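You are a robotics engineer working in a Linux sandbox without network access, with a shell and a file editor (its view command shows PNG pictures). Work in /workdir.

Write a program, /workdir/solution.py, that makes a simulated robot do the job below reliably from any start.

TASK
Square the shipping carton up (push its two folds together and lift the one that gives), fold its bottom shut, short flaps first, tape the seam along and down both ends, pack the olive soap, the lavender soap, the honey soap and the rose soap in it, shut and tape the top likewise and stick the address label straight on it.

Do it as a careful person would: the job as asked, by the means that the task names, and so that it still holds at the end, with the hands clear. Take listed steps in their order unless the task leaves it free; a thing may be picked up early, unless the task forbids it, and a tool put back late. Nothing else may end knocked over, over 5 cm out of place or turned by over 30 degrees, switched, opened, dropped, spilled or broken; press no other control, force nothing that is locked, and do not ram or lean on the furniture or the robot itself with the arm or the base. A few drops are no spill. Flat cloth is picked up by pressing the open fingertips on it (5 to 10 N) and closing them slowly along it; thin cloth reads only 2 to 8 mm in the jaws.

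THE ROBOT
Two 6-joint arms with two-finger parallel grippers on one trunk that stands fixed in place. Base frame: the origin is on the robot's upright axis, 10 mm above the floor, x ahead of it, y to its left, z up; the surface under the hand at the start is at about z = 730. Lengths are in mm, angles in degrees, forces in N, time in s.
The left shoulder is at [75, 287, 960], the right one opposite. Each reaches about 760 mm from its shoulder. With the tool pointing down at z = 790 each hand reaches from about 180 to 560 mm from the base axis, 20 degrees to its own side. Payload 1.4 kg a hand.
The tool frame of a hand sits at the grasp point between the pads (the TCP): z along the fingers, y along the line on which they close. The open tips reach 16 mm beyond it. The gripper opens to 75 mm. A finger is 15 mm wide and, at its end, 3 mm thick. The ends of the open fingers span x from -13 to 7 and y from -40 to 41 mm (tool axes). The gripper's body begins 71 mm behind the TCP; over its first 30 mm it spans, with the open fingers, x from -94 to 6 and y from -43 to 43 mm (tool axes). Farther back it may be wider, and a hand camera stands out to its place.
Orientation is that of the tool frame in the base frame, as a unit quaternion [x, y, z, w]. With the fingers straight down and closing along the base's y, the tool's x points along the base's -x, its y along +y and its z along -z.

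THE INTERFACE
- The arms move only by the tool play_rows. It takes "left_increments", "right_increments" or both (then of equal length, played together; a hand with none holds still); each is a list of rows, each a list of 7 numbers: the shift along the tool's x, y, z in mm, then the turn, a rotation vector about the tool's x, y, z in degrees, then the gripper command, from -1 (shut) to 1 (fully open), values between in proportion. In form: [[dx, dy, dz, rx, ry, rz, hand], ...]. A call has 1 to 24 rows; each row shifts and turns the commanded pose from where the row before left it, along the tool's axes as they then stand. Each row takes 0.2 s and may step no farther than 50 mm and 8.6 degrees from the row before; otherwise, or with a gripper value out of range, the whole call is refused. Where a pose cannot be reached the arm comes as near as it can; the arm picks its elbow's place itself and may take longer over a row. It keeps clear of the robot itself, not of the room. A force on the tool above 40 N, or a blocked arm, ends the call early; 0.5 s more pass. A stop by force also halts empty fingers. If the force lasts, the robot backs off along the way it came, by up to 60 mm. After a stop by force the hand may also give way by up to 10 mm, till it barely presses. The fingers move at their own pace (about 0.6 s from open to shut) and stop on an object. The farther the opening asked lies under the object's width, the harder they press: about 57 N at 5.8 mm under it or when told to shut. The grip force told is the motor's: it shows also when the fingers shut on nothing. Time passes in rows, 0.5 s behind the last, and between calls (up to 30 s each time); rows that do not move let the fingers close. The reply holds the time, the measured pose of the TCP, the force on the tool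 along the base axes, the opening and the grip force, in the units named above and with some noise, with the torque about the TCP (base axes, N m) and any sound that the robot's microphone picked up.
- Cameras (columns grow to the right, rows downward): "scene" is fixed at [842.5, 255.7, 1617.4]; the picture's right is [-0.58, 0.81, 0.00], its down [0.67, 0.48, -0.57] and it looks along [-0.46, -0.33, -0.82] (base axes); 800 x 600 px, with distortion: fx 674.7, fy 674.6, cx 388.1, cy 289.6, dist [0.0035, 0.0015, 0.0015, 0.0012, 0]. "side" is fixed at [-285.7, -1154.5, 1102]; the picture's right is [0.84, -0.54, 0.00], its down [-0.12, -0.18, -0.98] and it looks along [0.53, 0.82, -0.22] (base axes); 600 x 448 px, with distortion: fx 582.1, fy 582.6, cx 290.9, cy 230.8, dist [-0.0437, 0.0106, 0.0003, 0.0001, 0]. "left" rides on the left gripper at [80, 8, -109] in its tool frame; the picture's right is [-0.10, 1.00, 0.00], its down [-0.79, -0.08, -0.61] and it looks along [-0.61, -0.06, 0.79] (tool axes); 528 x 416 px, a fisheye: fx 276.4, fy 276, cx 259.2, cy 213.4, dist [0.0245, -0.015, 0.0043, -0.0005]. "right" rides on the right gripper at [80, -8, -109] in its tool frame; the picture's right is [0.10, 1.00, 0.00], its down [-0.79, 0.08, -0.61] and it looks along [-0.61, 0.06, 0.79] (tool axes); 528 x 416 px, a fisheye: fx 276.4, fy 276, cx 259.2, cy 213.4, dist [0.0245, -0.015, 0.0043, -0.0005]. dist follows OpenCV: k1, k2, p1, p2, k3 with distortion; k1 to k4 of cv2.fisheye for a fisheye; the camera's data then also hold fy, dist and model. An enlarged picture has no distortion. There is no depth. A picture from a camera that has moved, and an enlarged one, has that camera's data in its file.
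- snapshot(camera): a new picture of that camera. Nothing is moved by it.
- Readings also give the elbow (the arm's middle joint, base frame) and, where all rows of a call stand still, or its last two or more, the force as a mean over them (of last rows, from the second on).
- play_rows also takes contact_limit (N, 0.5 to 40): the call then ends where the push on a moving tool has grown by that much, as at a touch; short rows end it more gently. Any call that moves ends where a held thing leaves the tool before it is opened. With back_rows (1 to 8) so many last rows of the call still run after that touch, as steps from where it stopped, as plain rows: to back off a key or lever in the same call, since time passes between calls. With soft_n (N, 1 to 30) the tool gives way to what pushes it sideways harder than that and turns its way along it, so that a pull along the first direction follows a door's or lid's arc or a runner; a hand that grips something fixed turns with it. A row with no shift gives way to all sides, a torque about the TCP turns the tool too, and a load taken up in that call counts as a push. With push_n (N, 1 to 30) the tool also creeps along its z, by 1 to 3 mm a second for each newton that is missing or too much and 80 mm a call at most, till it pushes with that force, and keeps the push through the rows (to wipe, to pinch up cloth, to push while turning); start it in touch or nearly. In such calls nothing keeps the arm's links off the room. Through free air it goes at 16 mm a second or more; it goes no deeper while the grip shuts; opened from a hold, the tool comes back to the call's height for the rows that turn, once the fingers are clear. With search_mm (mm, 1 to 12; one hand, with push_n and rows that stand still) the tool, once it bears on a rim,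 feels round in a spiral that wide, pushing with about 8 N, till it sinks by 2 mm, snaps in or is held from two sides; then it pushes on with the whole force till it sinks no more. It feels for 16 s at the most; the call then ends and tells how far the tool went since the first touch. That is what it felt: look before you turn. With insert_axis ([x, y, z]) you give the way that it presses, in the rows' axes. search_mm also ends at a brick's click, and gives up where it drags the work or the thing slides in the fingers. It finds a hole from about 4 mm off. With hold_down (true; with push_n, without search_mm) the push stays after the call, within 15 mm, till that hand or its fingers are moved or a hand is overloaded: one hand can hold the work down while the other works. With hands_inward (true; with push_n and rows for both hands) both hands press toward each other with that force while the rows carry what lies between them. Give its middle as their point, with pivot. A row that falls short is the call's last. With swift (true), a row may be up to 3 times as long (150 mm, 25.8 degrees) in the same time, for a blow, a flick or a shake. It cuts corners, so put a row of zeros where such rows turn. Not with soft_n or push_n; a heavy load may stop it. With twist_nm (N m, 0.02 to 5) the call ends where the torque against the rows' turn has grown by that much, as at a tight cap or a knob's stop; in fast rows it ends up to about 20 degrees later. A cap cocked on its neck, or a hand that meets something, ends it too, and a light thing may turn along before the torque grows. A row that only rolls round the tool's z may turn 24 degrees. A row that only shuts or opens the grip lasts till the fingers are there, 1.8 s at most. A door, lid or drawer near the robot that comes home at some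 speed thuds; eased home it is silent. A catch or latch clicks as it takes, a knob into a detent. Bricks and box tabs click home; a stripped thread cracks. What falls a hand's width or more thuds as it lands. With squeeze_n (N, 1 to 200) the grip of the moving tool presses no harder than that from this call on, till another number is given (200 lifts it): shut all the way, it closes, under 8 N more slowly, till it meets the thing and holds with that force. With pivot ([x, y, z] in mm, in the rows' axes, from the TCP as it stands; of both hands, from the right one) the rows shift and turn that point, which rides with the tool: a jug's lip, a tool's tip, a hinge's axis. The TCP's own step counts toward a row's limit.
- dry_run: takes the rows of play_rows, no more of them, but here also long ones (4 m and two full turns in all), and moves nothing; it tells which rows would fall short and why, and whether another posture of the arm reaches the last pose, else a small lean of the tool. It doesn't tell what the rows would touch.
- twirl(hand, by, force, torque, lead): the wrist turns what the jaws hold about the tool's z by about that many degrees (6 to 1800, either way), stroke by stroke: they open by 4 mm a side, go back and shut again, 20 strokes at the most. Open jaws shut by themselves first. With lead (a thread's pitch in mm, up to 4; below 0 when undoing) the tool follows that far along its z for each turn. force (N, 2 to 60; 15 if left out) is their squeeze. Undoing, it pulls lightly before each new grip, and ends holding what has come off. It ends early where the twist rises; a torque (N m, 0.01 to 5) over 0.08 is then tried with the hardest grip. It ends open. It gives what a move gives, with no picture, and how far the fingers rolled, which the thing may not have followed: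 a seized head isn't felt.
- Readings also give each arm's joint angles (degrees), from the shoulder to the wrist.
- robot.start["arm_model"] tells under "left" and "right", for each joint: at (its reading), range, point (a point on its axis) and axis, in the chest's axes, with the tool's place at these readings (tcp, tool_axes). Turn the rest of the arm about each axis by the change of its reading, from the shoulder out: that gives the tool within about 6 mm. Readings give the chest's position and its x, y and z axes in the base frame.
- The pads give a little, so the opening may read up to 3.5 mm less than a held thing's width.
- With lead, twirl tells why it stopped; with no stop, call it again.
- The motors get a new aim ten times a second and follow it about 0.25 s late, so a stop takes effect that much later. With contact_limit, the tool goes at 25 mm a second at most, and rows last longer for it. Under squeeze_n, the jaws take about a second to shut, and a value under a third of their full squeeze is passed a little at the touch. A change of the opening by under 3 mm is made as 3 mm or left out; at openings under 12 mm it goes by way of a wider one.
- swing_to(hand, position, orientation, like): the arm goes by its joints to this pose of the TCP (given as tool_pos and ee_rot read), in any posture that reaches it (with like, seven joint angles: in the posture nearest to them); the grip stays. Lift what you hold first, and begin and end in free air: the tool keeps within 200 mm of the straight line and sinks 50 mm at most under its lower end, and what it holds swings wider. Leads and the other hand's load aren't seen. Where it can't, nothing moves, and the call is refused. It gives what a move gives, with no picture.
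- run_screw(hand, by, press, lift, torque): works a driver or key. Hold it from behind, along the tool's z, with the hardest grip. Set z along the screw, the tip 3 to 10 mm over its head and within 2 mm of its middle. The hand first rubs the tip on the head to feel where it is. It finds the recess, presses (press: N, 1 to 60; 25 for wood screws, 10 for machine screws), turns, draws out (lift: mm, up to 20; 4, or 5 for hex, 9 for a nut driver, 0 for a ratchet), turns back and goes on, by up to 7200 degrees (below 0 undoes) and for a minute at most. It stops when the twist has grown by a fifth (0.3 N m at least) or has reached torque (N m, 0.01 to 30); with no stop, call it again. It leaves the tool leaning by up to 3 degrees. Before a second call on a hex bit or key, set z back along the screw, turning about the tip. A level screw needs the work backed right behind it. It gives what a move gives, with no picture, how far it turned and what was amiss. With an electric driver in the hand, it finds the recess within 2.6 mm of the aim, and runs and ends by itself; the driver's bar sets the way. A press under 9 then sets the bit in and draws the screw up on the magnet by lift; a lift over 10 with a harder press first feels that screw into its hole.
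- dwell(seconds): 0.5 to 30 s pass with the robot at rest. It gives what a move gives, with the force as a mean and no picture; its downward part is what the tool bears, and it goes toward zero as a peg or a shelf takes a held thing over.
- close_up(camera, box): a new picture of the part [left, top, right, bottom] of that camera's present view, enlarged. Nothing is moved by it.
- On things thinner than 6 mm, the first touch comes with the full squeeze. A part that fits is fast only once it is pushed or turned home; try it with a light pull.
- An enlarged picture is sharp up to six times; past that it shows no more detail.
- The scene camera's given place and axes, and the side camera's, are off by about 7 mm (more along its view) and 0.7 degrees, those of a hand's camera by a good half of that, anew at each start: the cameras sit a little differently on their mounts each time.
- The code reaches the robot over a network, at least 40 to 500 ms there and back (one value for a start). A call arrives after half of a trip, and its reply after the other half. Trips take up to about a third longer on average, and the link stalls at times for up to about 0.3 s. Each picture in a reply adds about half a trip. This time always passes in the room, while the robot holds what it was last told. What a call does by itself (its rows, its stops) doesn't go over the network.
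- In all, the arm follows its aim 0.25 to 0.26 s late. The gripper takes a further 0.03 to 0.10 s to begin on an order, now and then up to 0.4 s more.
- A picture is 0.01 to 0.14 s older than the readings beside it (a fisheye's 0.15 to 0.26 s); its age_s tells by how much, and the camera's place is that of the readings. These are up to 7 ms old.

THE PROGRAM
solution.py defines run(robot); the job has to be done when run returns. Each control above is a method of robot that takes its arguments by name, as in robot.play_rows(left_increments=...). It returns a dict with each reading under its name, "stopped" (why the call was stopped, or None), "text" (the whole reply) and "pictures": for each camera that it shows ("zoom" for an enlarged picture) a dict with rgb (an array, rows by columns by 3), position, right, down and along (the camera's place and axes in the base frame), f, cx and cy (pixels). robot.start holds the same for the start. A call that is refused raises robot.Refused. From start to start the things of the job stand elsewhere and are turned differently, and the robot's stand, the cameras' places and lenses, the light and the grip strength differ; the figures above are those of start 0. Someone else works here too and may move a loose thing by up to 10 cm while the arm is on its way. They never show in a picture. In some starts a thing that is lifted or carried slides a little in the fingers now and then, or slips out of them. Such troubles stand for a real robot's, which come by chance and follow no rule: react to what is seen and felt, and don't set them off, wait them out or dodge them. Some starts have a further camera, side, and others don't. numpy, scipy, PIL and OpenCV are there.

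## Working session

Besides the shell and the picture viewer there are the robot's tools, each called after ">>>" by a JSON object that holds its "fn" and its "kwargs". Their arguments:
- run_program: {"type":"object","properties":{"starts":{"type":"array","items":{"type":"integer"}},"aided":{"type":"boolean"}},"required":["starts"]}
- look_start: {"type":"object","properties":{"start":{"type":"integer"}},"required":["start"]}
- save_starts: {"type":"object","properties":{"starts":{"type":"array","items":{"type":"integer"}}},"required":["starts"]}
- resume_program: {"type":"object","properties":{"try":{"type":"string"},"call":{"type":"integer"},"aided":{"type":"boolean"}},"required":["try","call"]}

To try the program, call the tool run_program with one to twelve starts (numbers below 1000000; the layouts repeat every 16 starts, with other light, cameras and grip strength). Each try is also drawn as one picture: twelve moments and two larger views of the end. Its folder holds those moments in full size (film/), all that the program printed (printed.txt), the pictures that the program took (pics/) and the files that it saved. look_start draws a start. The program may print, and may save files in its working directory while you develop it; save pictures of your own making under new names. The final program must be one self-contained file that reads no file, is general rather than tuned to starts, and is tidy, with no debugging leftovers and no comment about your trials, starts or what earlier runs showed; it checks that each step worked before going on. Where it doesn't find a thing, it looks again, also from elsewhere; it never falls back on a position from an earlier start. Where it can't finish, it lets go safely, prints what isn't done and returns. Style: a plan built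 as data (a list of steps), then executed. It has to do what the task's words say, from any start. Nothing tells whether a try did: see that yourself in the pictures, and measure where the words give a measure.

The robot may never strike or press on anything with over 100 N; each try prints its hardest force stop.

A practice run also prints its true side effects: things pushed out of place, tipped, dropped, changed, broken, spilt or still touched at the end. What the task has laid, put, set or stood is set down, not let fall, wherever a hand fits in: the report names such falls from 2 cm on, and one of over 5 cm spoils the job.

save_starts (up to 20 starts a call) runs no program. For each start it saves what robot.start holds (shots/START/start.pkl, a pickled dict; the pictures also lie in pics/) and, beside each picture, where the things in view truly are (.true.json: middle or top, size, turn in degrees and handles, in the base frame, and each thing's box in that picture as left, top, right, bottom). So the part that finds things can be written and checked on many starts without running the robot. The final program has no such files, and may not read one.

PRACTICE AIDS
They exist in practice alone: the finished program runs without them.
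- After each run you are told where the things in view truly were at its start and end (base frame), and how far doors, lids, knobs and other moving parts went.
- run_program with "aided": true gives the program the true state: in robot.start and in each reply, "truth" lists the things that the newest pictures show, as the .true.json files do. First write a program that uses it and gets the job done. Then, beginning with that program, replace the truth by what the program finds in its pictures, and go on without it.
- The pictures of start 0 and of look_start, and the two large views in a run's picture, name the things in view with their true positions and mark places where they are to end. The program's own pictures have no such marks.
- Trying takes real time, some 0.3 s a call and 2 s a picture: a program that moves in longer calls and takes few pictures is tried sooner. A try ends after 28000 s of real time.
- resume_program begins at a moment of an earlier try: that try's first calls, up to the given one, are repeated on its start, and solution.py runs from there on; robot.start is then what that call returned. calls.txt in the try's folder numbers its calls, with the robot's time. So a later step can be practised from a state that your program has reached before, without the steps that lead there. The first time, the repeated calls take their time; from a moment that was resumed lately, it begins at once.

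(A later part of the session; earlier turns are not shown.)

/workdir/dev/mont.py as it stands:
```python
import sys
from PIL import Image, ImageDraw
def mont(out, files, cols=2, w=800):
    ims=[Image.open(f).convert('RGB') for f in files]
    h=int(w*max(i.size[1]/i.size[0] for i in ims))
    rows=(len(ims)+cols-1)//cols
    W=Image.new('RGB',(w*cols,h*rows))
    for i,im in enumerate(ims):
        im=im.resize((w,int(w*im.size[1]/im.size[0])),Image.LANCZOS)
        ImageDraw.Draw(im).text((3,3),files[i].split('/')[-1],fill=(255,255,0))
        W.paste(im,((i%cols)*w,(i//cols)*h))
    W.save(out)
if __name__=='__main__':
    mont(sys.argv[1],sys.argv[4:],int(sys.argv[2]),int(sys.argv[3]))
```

>>> {"fn": "resume_program", "kwargs": {"try": "089_start157", "call": 620, "aided": true}}

```text
start 157: the program ran to its end; ended at 1123 s after 40 calls; force stops 0; side effects: none; picture: runs/093_start157/film.png
truly, at the start (base frame, mm): shipping carton middle [392.0, -241.0, 745.0], turned -9.0 degrees; olive soap middle [334.0, -3.0, 759.0], turned -22.0 degrees; shipping carton inside top [386.0, -280.0, 821.0], turned -9.0 degrees; lavender soap middle [289.0, 152.0, 759.0], turned -20.0 degrees; honey soap middle [448.0, -3.0, 759.0], turned -97.0 degrees; rose soap middle [529.0, 157.0, 759.0], turned 97.0 degrees; address label middle [555.0, -39.0, 818.0], turned -71.0 degrees; shipping carton left wall middle [358.0, -236.0, 751.0], turned to 2.0 degrees (shut 90.0, open 0.0); shipping carton left top flap middle [370.0, -157.0, 751.0], turned to 0.0 degrees (shut 90.0, open 0.0); shipping carton front top flap middle [406.0, -159.0, 745.0], turned to 0.0 degrees (shut 90.0, open 0.0); shipping carton left bottom flap middle [345.0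, -315.0, 751.0], turned to 0.0 degrees (shut 90.0, open 0.0); shipping carton front bottom flap middle [379.0, -324.0, 745.0], turned to 0.0 degrees (shut 90.0, open 0.0); shipping carton back wall middle [540.0, -265.0, 754.0], turned to 178.0 degrees (shut 90.0, open 0.0); shipping carton back top flap middle [554.0, -182.0, 754.0], turned to 0.0 degrees (shut 90.0, open 0.0); shipping carton back bottom flap middle [527.0, -348.0, 754.0], turned to 0.0 degrees (shut 90.0, open 0.0); shipping carton right bottom flap middle [562.0, -350.0, 747.0], turned to -0.0 degrees (shut 90.0, open 0.0)
truly, at the end (base frame, mm): shipping carton middle [532.0, -243.0, 790.0], turned -71.0 degrees; address label middle [417.0, -265.0, 838.0], turned -160.0 degrees; shipping carton left top flap middle [437.0, -202.0, 832.0], turned to 89.9 degrees (shut 90.0, open 0.0); shipping carton back top flap middle [425.0, -288.0, 836.0], turned to 90.2 degrees (shut 90.0, open 0.0); shipping carton front top flap middle [495.0, -256.0, 836.0], turned to 90.3 degrees (shut 90.0, open 0.0); shipping carton left wall middle [423.0, -166.0, 790.0], turned to 87.4 degrees (shut 90.0, open 0.0); shipping carton back wall middle [389.0, -300.0, 790.0], turned to 92.6 degrees (shut 90.0, open 0.0); shipping carton right top flap middle [483.0, -342.0, 832.0], turned to 89.9 degrees (shut 90.0, open 0.0); shipping carton right wall middle [497.0, -377.0, 790.0], turned to 87.4 degrees (shut 90.0, open 0.0); label feeder middle [591.0, -27.0, 780.0], turned -71.0 degrees; red tape gun middle [458.0, -522.0, 772.0], turned 34.0 degrees
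truly, parts that move: shipping carton left wall turns from 90 (shut) to 0 (open) degrees: 2 at the start, 2 to 87.4 on the way, 87.4 at the end; shipping carton left top flap turns from 90 (shut) to 0 (open) degrees: 0 at the start, 0 to 90 on the way, 89.9 at the end; shipping carton front top flap turns from 90 (shut) to 0 (open) degrees: 0 at the start, 0 to 90.3 on the way, 90.3 at the end; shipping carton left bottom flap turns from 90 (shut) to 0 (open) degrees: 0 at the start, 0 to 0 on the way, 0 at the end; shipping carton front bottom flap turns from 90 (shut) to 0 (open) degrees: 0 at the start, 0 to 0 on the way, 0 at the end; shipping carton back wall turns from 90 (shut) to 0 (open) degrees: 178 at the start, 92.6 to 178 on the way, 92.6 at the end; shipping carton back top flap turns from 90 (shut) to 0 (open) degrees: 0 at the start, 0 to 90.3 on the way, 90.2 at the end; shipping carton back bottom flap turns from 90 (shut) to 0 (open) degrees: 0 at the start, 0 to 0 on the way, 0 at the end
```

```bash
cd /workdir; D=runs/093_start157; cut -c1-150 $D/log.txt | tail -9; python3 dev/mont.py dev/m.png 2 520 $(ls $D/*_scene_*.png | sed -n 2,5p)
```

```text
  [623] label r d 1,-2,-1 q 100/0
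  site label 460,-280 -70 d 8
[629] clasp |l 421,-163,819 e-13,19,-26 8d F-10,19,2 M6,-2,8 w0.0 |r 491,-397,812 e22,-28,-19 12d F7,-13,1 M-22,-1,1 w0.0
  [636] carton l 462,-283,-72 d 3,1,-2 a 90,90,90,90 true 90,90,90,90 sh 90/87 q 83/2
  label right 79,26,-55 -25,-38,0 False
[641] shut |r 524,-68,836 e6,1,9 3d F-6,-1,5 M-18,-14,-40 w0.0
  label slip 2,1,0,6 35 0.76 0.0
  stuck -22,-42,1 0.97
#27 [660] end
```

View /workdir/dev/m.png

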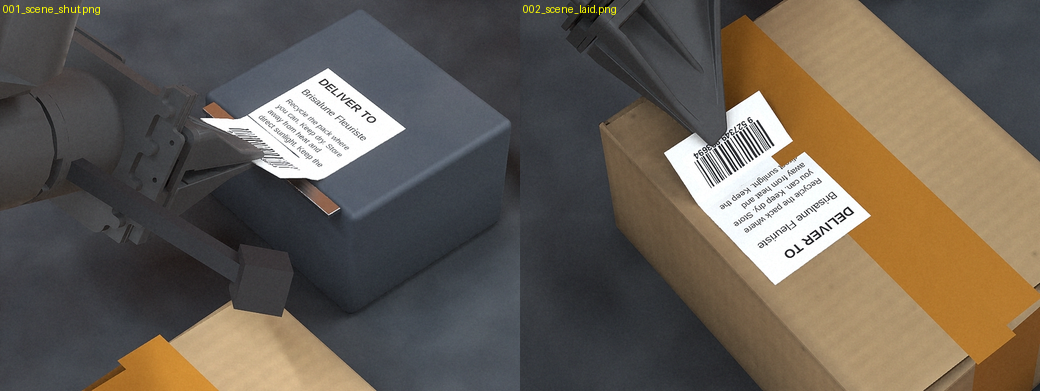

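```bash
cd /workdir; cat dev/strip.py; sed -n 1,30p src/a_kin.py; python3 dev/strip.py; awk 'length>130{n++} END{print n}' /tmp/clean.py; awk 'length>140{print FILENAME": "FNR": "length}' /tmp/clean.py; wc /tmp/clean.py; python3 -m pyflakes /tmp/clean.py 2>&1 | head
```

```text
"""builds the clean program from src/ -> argv[1] (default /tmp/clean.py); reports leftovers and unused names"""
import ast,glob,re,sys,collections
s=''.join(open(f).read() for f in sorted(glob.glob('/workdir/src/*.py')))
DEVS=re.compile(r'^(DEV\w*|show|log|log_\w+|record)$')
def dev(n):
    if isinstance(n,ast.Expr) and isinstance(n.value,ast.Call) and isinstance(n.value.func,ast.Name): return bool(DEVS.match(n.value.func.id))
    return isinstance(n,ast.If) and not n.orelse and all(map(dev,n.body))
L=s.split('\n'); drop=set(); tree=ast.parse(s)
for n in ast.walk(tree):
    if isinstance(n,ast.stmt) and dev(n): drop|=set(range(n.lineno-1,n.end_lineno))
def keepers(n):
    for c in ast.iter_child_nodes(n):
        if isinstance(c,ast.stmt):
            if dev(c): continue
            assert c.lineno-1 not in drop,('shared line',L[c.lineno-1])
        keepers(c)
keepers(tree)
s='\n'.join(l for k,l in enumerate(L) if k not in drop)
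open(sys.argv[1] if sys.argv[1:] else '/tmp/clean.py','w').write(s); tree=ast.parse(s)
import builtins
loads=collections.Counter(n.id for n in ast.walk(tree) if isinstance(n,ast.Name) and isinstance(n.ctx,ast.Load))
attrs=collections.Counter(n.attr for n in ast.walk(tree) if isinstance(n,ast.Attribute) and isinstance(n.ctx,ast.Load))
defs={n.id for n in ast.walk(tree) if isinstance(n,ast.Name) and isinstance(n.ctx,ast.Store)}|{n.name for n in ast.walk(tree) if isinstance(n,(ast.FunctionDef,ast.ClassDef,ast.ExceptHandler))}|{n.arg for n in ast.walk(tree) if isinstance(n,ast.arg)}|{(a.asname or a.name) for n in ast.walk(tree) if isinstance(n,(ast.Import,ast.ImportFrom)) for a in n.names}
print('undefined',[n for n in loads if n not in defs and not hasattr(builtins,n)])
print('unused',sorted(n for n in defs if n and not loads[n] and not attrs[n] and not n.startswith('_') and n!='run'),'attrs',sorted({n.attr for n in ast.walk(tree) if isinstance(n,ast.Attribute) and isinstance(n.ctx,ast.Store) and not attrs[n.attr]}))
for f in ast.walk(tree):
    if isinstance(f,ast.FunctionDef):
        ld={n.id for n in ast.walk(f) if isinstance(n,ast.Name) and isinstance(n.ctx,ast.Load)}|{n.target.id for n in ast.walk(f) if isinstance(n,ast.AugAssign) and isinstance(n.target,ast.Name)}
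        u={n.id for n in ast.walk(f) if isinstance(n,ast.Name) and isinstance(n.ctx,ast.Store)}|{a.arg for a in f.args.args}
        if u-ld-{'_','self'}: print(' local',f.name,u-ld-{'_','self'})
print(len(s.split('\n')),'lines; long',[k+1 for k,l in enumerate(s.split('\n')) if len(l)>135])
import math
import re
from contextlib import suppress
from itertools import product

import numpy as np
import cv2
from scipy.spatial.distance import cdist
from scipy.spatial.transform import Rotation
from scipy.optimize import least_squares
from scipy.sparse.csgraph import dijkstra

X, Y, Z = np.eye(3)
SIDES = ("left", "right")
OTHER = {"left": "right", "right": "left"}


def vec(*a):
    return np.array(a, float)


def unit(v):
    v = np.asarray(v, float)
    return v / np.linalg.norm(v)


def rotv(v):
    """Rotation matrix of a rotation vector in degrees."""
    return cv2.Rodrigues(np.radians(np.asarray(v, float)))[0]

undefined []
unused ['least_squares'] attrs ['moment']
 local table_look {'bright'}
 local look_round {'scene'}
3140 lines; long [1286, 1308, 1648, 1874, 2152, 2157, 2537, 2958]
21
/tmp/clean.py: 1286: 157
/tmp/clean.py: 1648: 144
/tmp/clean.py: 1874: 142
/tmp/clean.py: 2958: 141
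  3139  20158 152637 /tmp/clean.py
python3.13: No module named pyflakes
```

```bash
cd /workdir; for n in 1286 1308 1648 1874 2152 2157 2537 2958; do sed -n "${n}p" /tmp/clean.py; done; grep -n "def table_look" -A3 src/d_see.py; cat src/de_carton.py src/eb_square.py
```

```text
# Lying, it keeps the flat carton's frame. Standing, its frame lies on the table under its middle, x along the seam. Flaps 0 to 3 stand at +x, +y, -x and -y.
        fits += [fit(views, [layers], shape, (0, 0, 0, other), (16, 16, 8, 12), 110) for other in (2, 45, 85) if abs(other - shear) > 20]
        side, stops @ presses[:, None], "the flat carton", judged=(1, 3, 5), dislike=30 * presses[:, 2, 2] - np.abs(presses[:, 0, 3] - 75) / 40)
        dislike = np.linalg.norm(turns, axis=1) / 5 + wanting(rise.min(1), 0.1, 0.25) - np.minimum(distance(points[:, 8:], solids).min(1), 25)
                choices += [(dislikes[j] - liked[k] + max(0, first[k] - last[j]), side, k, places[j]) for j in np.flatnonzero(last > 3)]
            if all(gaps.min() > min(gaps[0] - 4, gaps[-1] - 4, 8) for gaps in gun_room(job, guns)) and room.ease(side, [path], 75)[0] > 1:
    rig.move({side: [pose(way * y * soap[:3, 1] + z * Z) @ rig[side].goal for y, z in ((0, 30), (19, 30), (66, 44), (66, 80))]}, speed=50)
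    dislike += 2 * wanting(carried(poses, [(0, -121, 0)])[:, 0, 0], 262, 300) + wanting(-poses[:, 1, 3] + job.scene["label"][1, 3], -80, 100)
77:def table_look(red, yellow, bright):
78-    return 2 * step(red + yellow, 0.08, -0.06) - 1
79-
80-


# ---------------------------------------------------------------- the opened carton
# Lying, it keeps the flat carton's frame. Standing, its frame lies on the table under its middle, x along the seam. Flaps 0 to 3 stand at +x, +y, -x and -y.

RIM_BOTTOM_UP, RIM_UPRIGHT = 167.0, 95.0  # heights of the long flaps' upper creases
RIM_SIDE = 158.0  # its height when it lies on a side with the bottom shut
CREASES = [turn(Z, 180 + 90 * k) @ (shift(-75, 0, 0) if k % 2 else shift(-110, 0, -4)) for k in range(4)]
FLAP_HALVES = (72, 107) * 2


def tube_solids(lying, shear):
    """The carton lying on a long wall, with its short walls at an angle to the table."""
    top = lying @ shift(150 * cs(shear), 0, 4 + 150 * sn(shear))
    return [block(place, (-111, -121, 0), (111, 121, 4)) for place in (lying, top)] + [
        block(lying @ shift(110 * s, 0, 4) @ turn(Y, -shear), (0, -117, 0), (150, 117, -4 * s)) for s in (-1, 1)]


def fit_tube(views, layers, lying, shear):
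    """The lying carton's pose and shear, which may be other than expected, and the shares of its outline for and against them."""
    def shape(values):
        return [[corners(solid) for solid in tube_solids(slid(lying, values), max(2, values[3]))]]

    fits = [fit(views, [layers], shape, (0, 0, 0, shear), (16, 16, 8, 12), 110)]
    if fits[0][2] > 0.08:
        fits += [fit(views, [layers], shape, (0, 0, 0, other), (16, 16, 8, 12), 110) for other in (2, 45, 85) if abs(other - shear) > 20]
    values, shown, amiss = min(fits, key=lambda found: found[2] - 0.2 * found[1])
    return slid(lying, values), max(2, values[3]), shown, amiss


def flap_frame(box, k, rim, shear=90):
    """The middle of a flap's crease, x inward and z up."""
    askew = shift(75 - 75 * sn(shear), 75 * cs(shear), 0) if k % 2 else turn(Z, shear - 90)
    return box @ shift(0, 0, rim) @ CREASES[k] @ askew


def flap_solids(box, rim, angles, shear=90):
    return [block(flap_frame(box, k, rim, shear) @ turn(Y, angle), (-4, -half, 0), (0, half, 75))
            for k, (angle, half) in enumerate(zip(angles, FLAP_HALVES))]


def wall_solids(box, rim, shear=90):
    return [block(flap_frame(box, k, rim, shear), (-4, -half - 7, 4 - rim), (0, half + 7, 0)) for k, half in enumerate(FLAP_HALVES)]


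def carton_solids(box, rim, angles, shear=90):
    """The room that the carton takes up: its body, then its flaps."""
    if rim == RIM_SIDE:
        return [block(box, (-114, -85, 0), (114, 85, rim))]
    return [block(box, (-114, -79, 0), (114, 79, rim))] + flap_solids(box, rim, angles, shear)


def card_solids(box, rim, angles, shear):
    """The card that it is made of; standing on its top flaps, it lets the table show through."""
    if rim != RIM_BOTTOM_UP:
        return carton_solids(box, rim, angles)
    return wall_solids(box, rim, shear) + flap_solids(box, rim, angles, shear)


def flap_angles(views, layers, box, rim, angles, shear, worked):
    """For the flaps that were worked on, the angles that go best with the outline and the edges in the pictures."""
    windows = [Window(view, layer, apply(box, (0, 0, rim)), 230) for view, layer in zip(views, layers)]
    expected, angles = angles, list(angles)
    for k in worked * 2:
        half, crease = FLAP_HALVES[k], flap_frame(box, k, rim, shear)
        solids = wall_solids(box, rim, shear) + flap_solids(box, rim, angles, shear)
        rest = [corners(solid) for solid in card_solids(box, rim, angles, shear)]
        del solids[k - 4], rest[k - 4]
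        masks = [without_edges(view, solids) for view in views]

        def score(angle):
            flap = crease @ turn(Y, angle)
            outline = apply(flap, [(-2, -half, 0), (-2, -half, 75), (-2, half, 75), (-2, half, 0)])
            edges = np.stack([outline[:-1], outline[1:]], 1)
            total = -40 * math.sqrt(abs(angle - expected[k]) + 8)
            for view, w, mask in zip(views, windows, masks):
                facing = step(abs(flap[:3, 0] @ unit(w.eye - flap[:3, 3])), 0.1, 0.4)
                total += w.weight * (w.cover([*rest, outline]) - 0.2).sum()
                total += 8 * facing * edge_support(view, mask, edges, solids)
            return total

        angles[k] = max(range(-50, 94, 2), key=score)
    return angles


def fit_box(views, layers, box, rim, angles, shear, worked):
    """The standing carton's pose, flaps and shear near the given ones, and the shares of its outline for and against them."""
    def state(values):
        bent = np.minimum(angles + free @ values[4:], np.maximum(angles, 0))  # An inward lean hardly shows in the outline.
        return slid(box, values), rim, bent, shear + loose * values[3]

    def shape(values):
        return [[corners(solid) for solid in card_solids(*state(values))]]

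    loose = rim == RIM_BOTTOM_UP and angles[3] < 35
    for steps in (16, 4):
        angles = np.where(np.abs(angles) < 12, 0, angles)
        free = np.eye(4)[:, np.abs(angles) < 35]
        count = free.shape[1]
        values, shown, amiss = fit(views, [layers], shape, np.zeros(4 + count), steps * vec(1, 1, *[0.5] * (2 + count)), 100,
                                   vec(0, 0, 0, 5, *[60] * count))
        box, _, angles, shear = state(values)
        angles = flap_angles(views, layers, box, rim, angles, shear, worked)
    return box, angles, shear, shown, amiss


# ---------------------------------------------------------------- squaring the carton up

FLAT_BODY = lattice((-111, -121, 0), (261, 121, 10))
TUBE_BODY = lattice((-114, -121, 0), (114, 121, 158))
BOX_BODY = lattice((-114, -79, 0), (114, 79, 170))
SQUARING_ROOM = np.array([(x, y, z) for z in (5, 40, 75, 110) for y in np.linspace(-121, 121, 9)
                          for x in np.linspace(-111 - 1.2 * z, 261, 2 + 16 * (abs(y) > 120))])  # round what the walls sweep
STANDING_ROOM = np.array([(x, y, z) for z in (5, 40, 75, 110, 150) for x in np.linspace(-114, 114, 9)
                          for y in np.linspace(-121, 121 + 0.36 * z, 2 + 8 * (abs(x) > 113))])
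ON_TOP = fingertips(Z, 25)
LIFT = ((2, 2), (10, 2), (10, 10), (16, 12), (8, 20), (4, 35), (2, 50), (2, 70), (2, 90))  # push, wall's angle
BEND = (97, 105, 115, 125, 133)
TUBE_HALF, BOX_HALF = 121, 85  # half the lying carton's depth, with its bottom open and shut


def leaning(out, tilt, across, stops, pitches):
    """Ways along some x and z of a fingertip that closes across a fold, the hand leaning away from the carton."""
    return np.array([[touching(vec(x, 0, z), rotv(X * pitch) @ axes(-out * sn(tilt) - Z * cs(tilt), way * out), (0, way * across, 16))
                      for x, z in stops] for pitch in pitches for way in (1, -1)])


def leaning_dislike(ways):
    return 20 * np.abs(ways[:, 0, 1, 2])


def lift_ways(shear):
    """The outer one of the open fingers comes down beside the fold and leads it round."""
    x, z = 120 + 150 * cs(shear), 150 * sn(shear) - 5
    return leaning(X, 20, 39, [(x, z + 60), (x, z + 14), (x, z), (x - 3, z + 9 - 6 * sn(shear))]
                   + [(102 + 150 * cs(a), 4 + 150 * sn(a)) for a in (*(max(a, shear) for _, a in LIFT), *BEND)], (0, -8, 8))


HOLD_WAYS = leaning(-X, 28, 3, ((-135, 60), (-124, 14), (-124, 0), (-118, 1)), (0, -8, 8, 16))
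LIFT_WAYS = lift_ways(2)


def tipped(angle, back, half=TUBE_HALF):
    """The lying carton on its way up onto its far end, drawn back so that it comes to stand short of where it lay."""
    return shift(0, -(half + 79 + back) * step(angle, 20, 60), 0) @ turn(X, -angle, (0, half, 0))


def stand_ways(half):
    """Ways to hook the upper long flap, pinch it and bring it up; where each leaves the carton; how much it is disliked."""
    stops = [(0, 65, 0, 36), (0, 65, 12, -12), (10, 65, 20, -12), (13, 65, 13, -12), (17, 65, 5, -12), (20, 65, 0, -12)]
    stops += [(a, 90 - a, 0, -12) for a in range(30, 91, 10)] + [(90, 0, 0, 36)]  # carton's angle, hand's tilt, the edge in its axes
    for pitch, way, place, back in product(range(-45, 46, 9), (1, -1), (0, -25, 25), (0, 35, 70)):
        path = np.array([touching(apply(tipped(a, back, half), (place, -half, 156)),
                                  axes(Y * sn(tilt) - Z * cs(tilt), way * Y) @ rotv(Y * pitch), (-8, -way * across, deep))
                         for a, tilt, across, deep in stops])
        standing = block(shift(0, -back, 0), (-114, -79, 0), (114, 79, 2 * half))
        if (distance(apply(path[-2], PALM[:, :3]), [standing]) - PALM[:, 3]).min() > 10:
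            yield path, shift(0, -back, 0), abs(pitch) / 7 + abs(place) / 8 + back / 35


STAND_WAYS = {half: [np.array(part) for part in zip(*stand_ways(half))] for half in (TUBE_HALF, BOX_HALF)}


def stand_way(job, lying, half, without=()):
    ways, ends, dislike = STAND_WAYS[half]
    overhang = -job.scene.inland(carried(lying @ ends, BOX_BODY)).min(1)
    side, k = job.either_hand(lying @ ways[:, (0, 1, 5, 9, 12, 13)], "the upper flap", 45,
                              dislike + 30 * step(overhang, -10, 40), without)
    return side, lying @ ways[k], lying @ ends[k]


def rehearse_standing(job, lying, without, least=3):
    check(space(job.rig, lying, STANDING_ROOM) > least, "there is no room to stand the carton up")
    return stand_way(job, lying, TUBE_HALF, without)[2]


def dragged(start, end, share):
    """The flat carton on its way from one pose to another, turning about its middle."""
    return blend(start @ shift(75), end @ shift(75), share) @ shift(-75)


def drag_way(rig, side, start, end, places):
    """The easiest way for a fingertip that presses on the flat carton while it goes from one pose to another."""
    presses = np.concatenate([shift(x, y, 8 + min(5, (x + 110) / 30)) @ ON_TOP[::5] for x, y in product(places, (0, -35, 35))])
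    stops = [shift(0, 0, 45) @ start] + [dragged(start, end, s) for s in np.linspace(0, 1, 5)] + [shift(0, 0, 45) @ end]
    return Room(rig.table, rig.solids("carton"), push=-6 * Z).choose(
        side, stops @ presses[:, None], "the flat carton", judged=(1, 3, 5), dislike=30 * presses[:, 2, 2] - np.abs(presses[:, 0, 3] - 75) / 40)


def drag_ways(rig, start, site):
    """Both hands' ways as far toward the site as they can go; else one hand's, which brings the carton nearer to the other."""
    lag = 10 / max(vec(*apart(start, site)) @ (1, 2), 15)  # the carton trails the fingertips by this share of the way
    for share in (1 + lag, 0.6, 0.3):
        with suppress(Trouble):
            return {side: drag_way(rig, side, start, dragged(start, site, share), places)
                    for side, places in zip(SIDES, ((-60, -10), (210, 160)))}
    side = min(SIDES, key=lambda side: from_base(side, start @ shift(75)))
    nearer = pose(70 * unit((400, -50, rig.table) - apply(start, (75, 0, 0)))) @ start
    return {side: drag_way(rig, side, start, nearer, (75,))}


def drag_flat(job):
    """Slide the flat carton, under the fingertips, to where it is to be squared up."""
    rig, site = job.rig, job.sites["square"]
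    for allowed in np.linspace(1, 1.6, 7):
        gap, angle = apart(job.lying, site)
        roomy = space(rig, job.lying, SQUARING_ROOM) > min(15, space(rig, site, SQUARING_ROOM) - 5 * allowed**2)
        if job.shear > 20 or gap < 15 * allowed and angle < 5 * allowed and roomy:
            return
        paths = drag_ways(rig, job.lying, site)
        job.approach(paths, 0)
        rig.move({side: path[1] for side, path in paths.items()}, speed=50)
        for part in (1, slice(2, -1)):
            rig.move({side: path[part] for side, path in paths.items()}, speed=60, spin=20,
                     push={side: (-6 * Z, TIP) for side in paths})
        rig.ease_off(*paths)
        rig.move({side: path[-1] for side, path in paths.items()})
        side, path = paths.popitem()
        job.note_tube(path[-2] @ inv(path[1]) @ job.lying, 2)
        job.see_carton()
    raise Trouble("the flat carton does not follow the fingers")


def square_up(job):
    """Push the two folds together, lift the one that gives, and take it well past upright, so that it springs back square."""
    if job.shear > 76:
        return
    if job.attempt:
        drag_flat(job)
    rig, lying, flat = job.rig, job.lying, job.shear < 15
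    room, along = Room(rig.table, rig.solids("carton")), lying[:3, 0]
    hold = room.choose("left", lying @ HOLD_WAYS, "the fold", dislike=leaning_dislike(HOLD_WAYS))
    lift = room.choose("right", lying @ lift_ways(2 if flat else job.shear), "the fold", 75, dislike=leaning_dislike(LIFT_WAYS))
    finger = vec(0, 39 * np.sign(lift[0][:3, 1] @ along), 16)
    job.approach({"left": hold, "right": lift}, {"left": 0, "right": 75})
    rig.move({"left": hold[1], "right": lift[1]}, speed=80)
    hold = shift(0, 0, rig.feel_table("left", hold[2])) @ hold
    rig.move({"left": hold[3]}, speed=20)
    if flat:
        lift = shift(0, 0, rig.feel_table("right", lift[2]) + job.fold_level) @ lift
    rig.move({"right": lift[3]}, speed=20)
    for T, (force, angle) in zip(lift[4:], LIFT):
        force = force if flat or angle > job.shear else 2
        rig.move({"left": hold[3], "right": T}, speed=50,
                 push={"left": (0.7 * force * along - 6 * Z, TIP), "right": (-force * along, TIP)})
        log_lift(job, lift, angle)
        slipped = flat and angle < 12 and (apply(T, finger) - apply(rig["right"].pose, finger)) @ along > 28
        job.fold_level -= 2.5 * slipped
        check(not slipped, "the finger has slipped over the fold")
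    bend = lift[-len(BEND):]
    weight = {"right": (-5 * Z, finger)}  # keeps the carton from sliding
    rig.move({"right": bend[0]}, speed=30, push=weight)
    show(rig, 'pressed', 'right')
    rig.move({"left": hold[1::-1]})
    job.note_tube(lying, 97)
    job.free("left", bend)
    rig.move({"right": bend}, speed=50, push=weight)
    rig.rest(2.0)
    DEV(job, 'bent', 'right')
    rig.move({"right": [*shift(0, 0, 3) @ bend[::-1], shift(0, 0, 70) @ bend[0]]}, speed=70)
    job.note_tube(lying, 85)
    job.free("right")
    job.see_carton(["left"])
    job.fold_level += 1.5
    check(job.shear > 76, "the carton does not stay square" if job.shear > 15 else "the fold has not given")


def lift_flap(job, lying, half):
    """Stand the lying carton up by its upper flap; tells where it should then be."""
    rig = job.rig
    side, path, box = stand_way(job, lying, half)
    job.approach({side: path}, 45)
    rig.move({side: path[1:3]}, speed=60)
    for T, opening in zip(path[3:], (30, 15, 0)):
        rig[side].opening = opening
        rig.move({side: T}, speed=60, squeeze_n=200)
    DEV(job, 'pinched', [side])
    check(rig[side].width > 1, "the flap is not in the fingers")
    rig.move({side: path[6:-1]}, speed=100)
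    rig.grip({side: 30})
    rig.move({side: path[-1]})
    return box


def swerve(far, angle):
    return turn(Z, angle / 2) @ shift(far) @ turn(Z, angle / 2)


NUDGES = list(product(range(-105, 106, 21), (*range(-130, -9, 12), *range(10, 131, 12))))  # where on a short wall, how far
NUDGED = np.array([[swerve(s * far, -s * far * place / 230) for s in (0, 0.5, 1)] for place, far in NUDGES])


def nudge_way(rig, lying, site, without=()):
    """The hand, its path and the lying carton's new pose, for the push that brings it nearest to a site.

    The push is low on a short wall: a higher one, or a clasp, would fold the carton flat again."""
    def way(k):
        (place, far), stops = NUDGES[k], lying @ NUDGED[k]
        return SIDES[far < 0], end_way(rig, SIDES[far < 0], stops, stops @ shift(0, place, 10), without, TUBE_HALF), stops[-1]

    cramped = wanting(space(rig, lying @ NUDGED[:, 1:], TUBE_BODY).min(1), 4, 20)
    return first_possible(np.argsort(remoteness(lying @ NUDGED[:, -1], site) + 3 * cramped)[:25], way)[1]


def nudge_tube(job, site):
    side, path, end = nudge_way(job.rig, job.lying, site)
    log('  nudge', side[0], rel(job.lying, end), 'at', I(apply(inv(job.lying) @ path[1], TIP)), 'for', rel(job.lying, site))
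    job.approach({side: path}, 0)
    job.rig.move({side: path[1:]}, speed=45)
    DEV(job, 'nudged', [side])
    job.note_tube(end, job.shear)
    job.see_carton()


def stand_up(job):
    """Stand the squared carton on its top flaps."""
    if job.box is not None:
        return
    if job.shear < 76 - 8 * job.attempt:
        square_up(job)
    for least in (12, 12, 8, 3):
        if possible(rehearse_standing, job, job.lying, ["carton"], least):
            break
        nudge_tube(job, job.sites["stand"])
    check(job.shear > 68 - 8 * job.attempt, "the carton does not stay square")
    job.box, job.rim = lift_flap(job, job.lying, TUBE_HALF), RIM_BOTTOM_UP
    job.see_carton()
```

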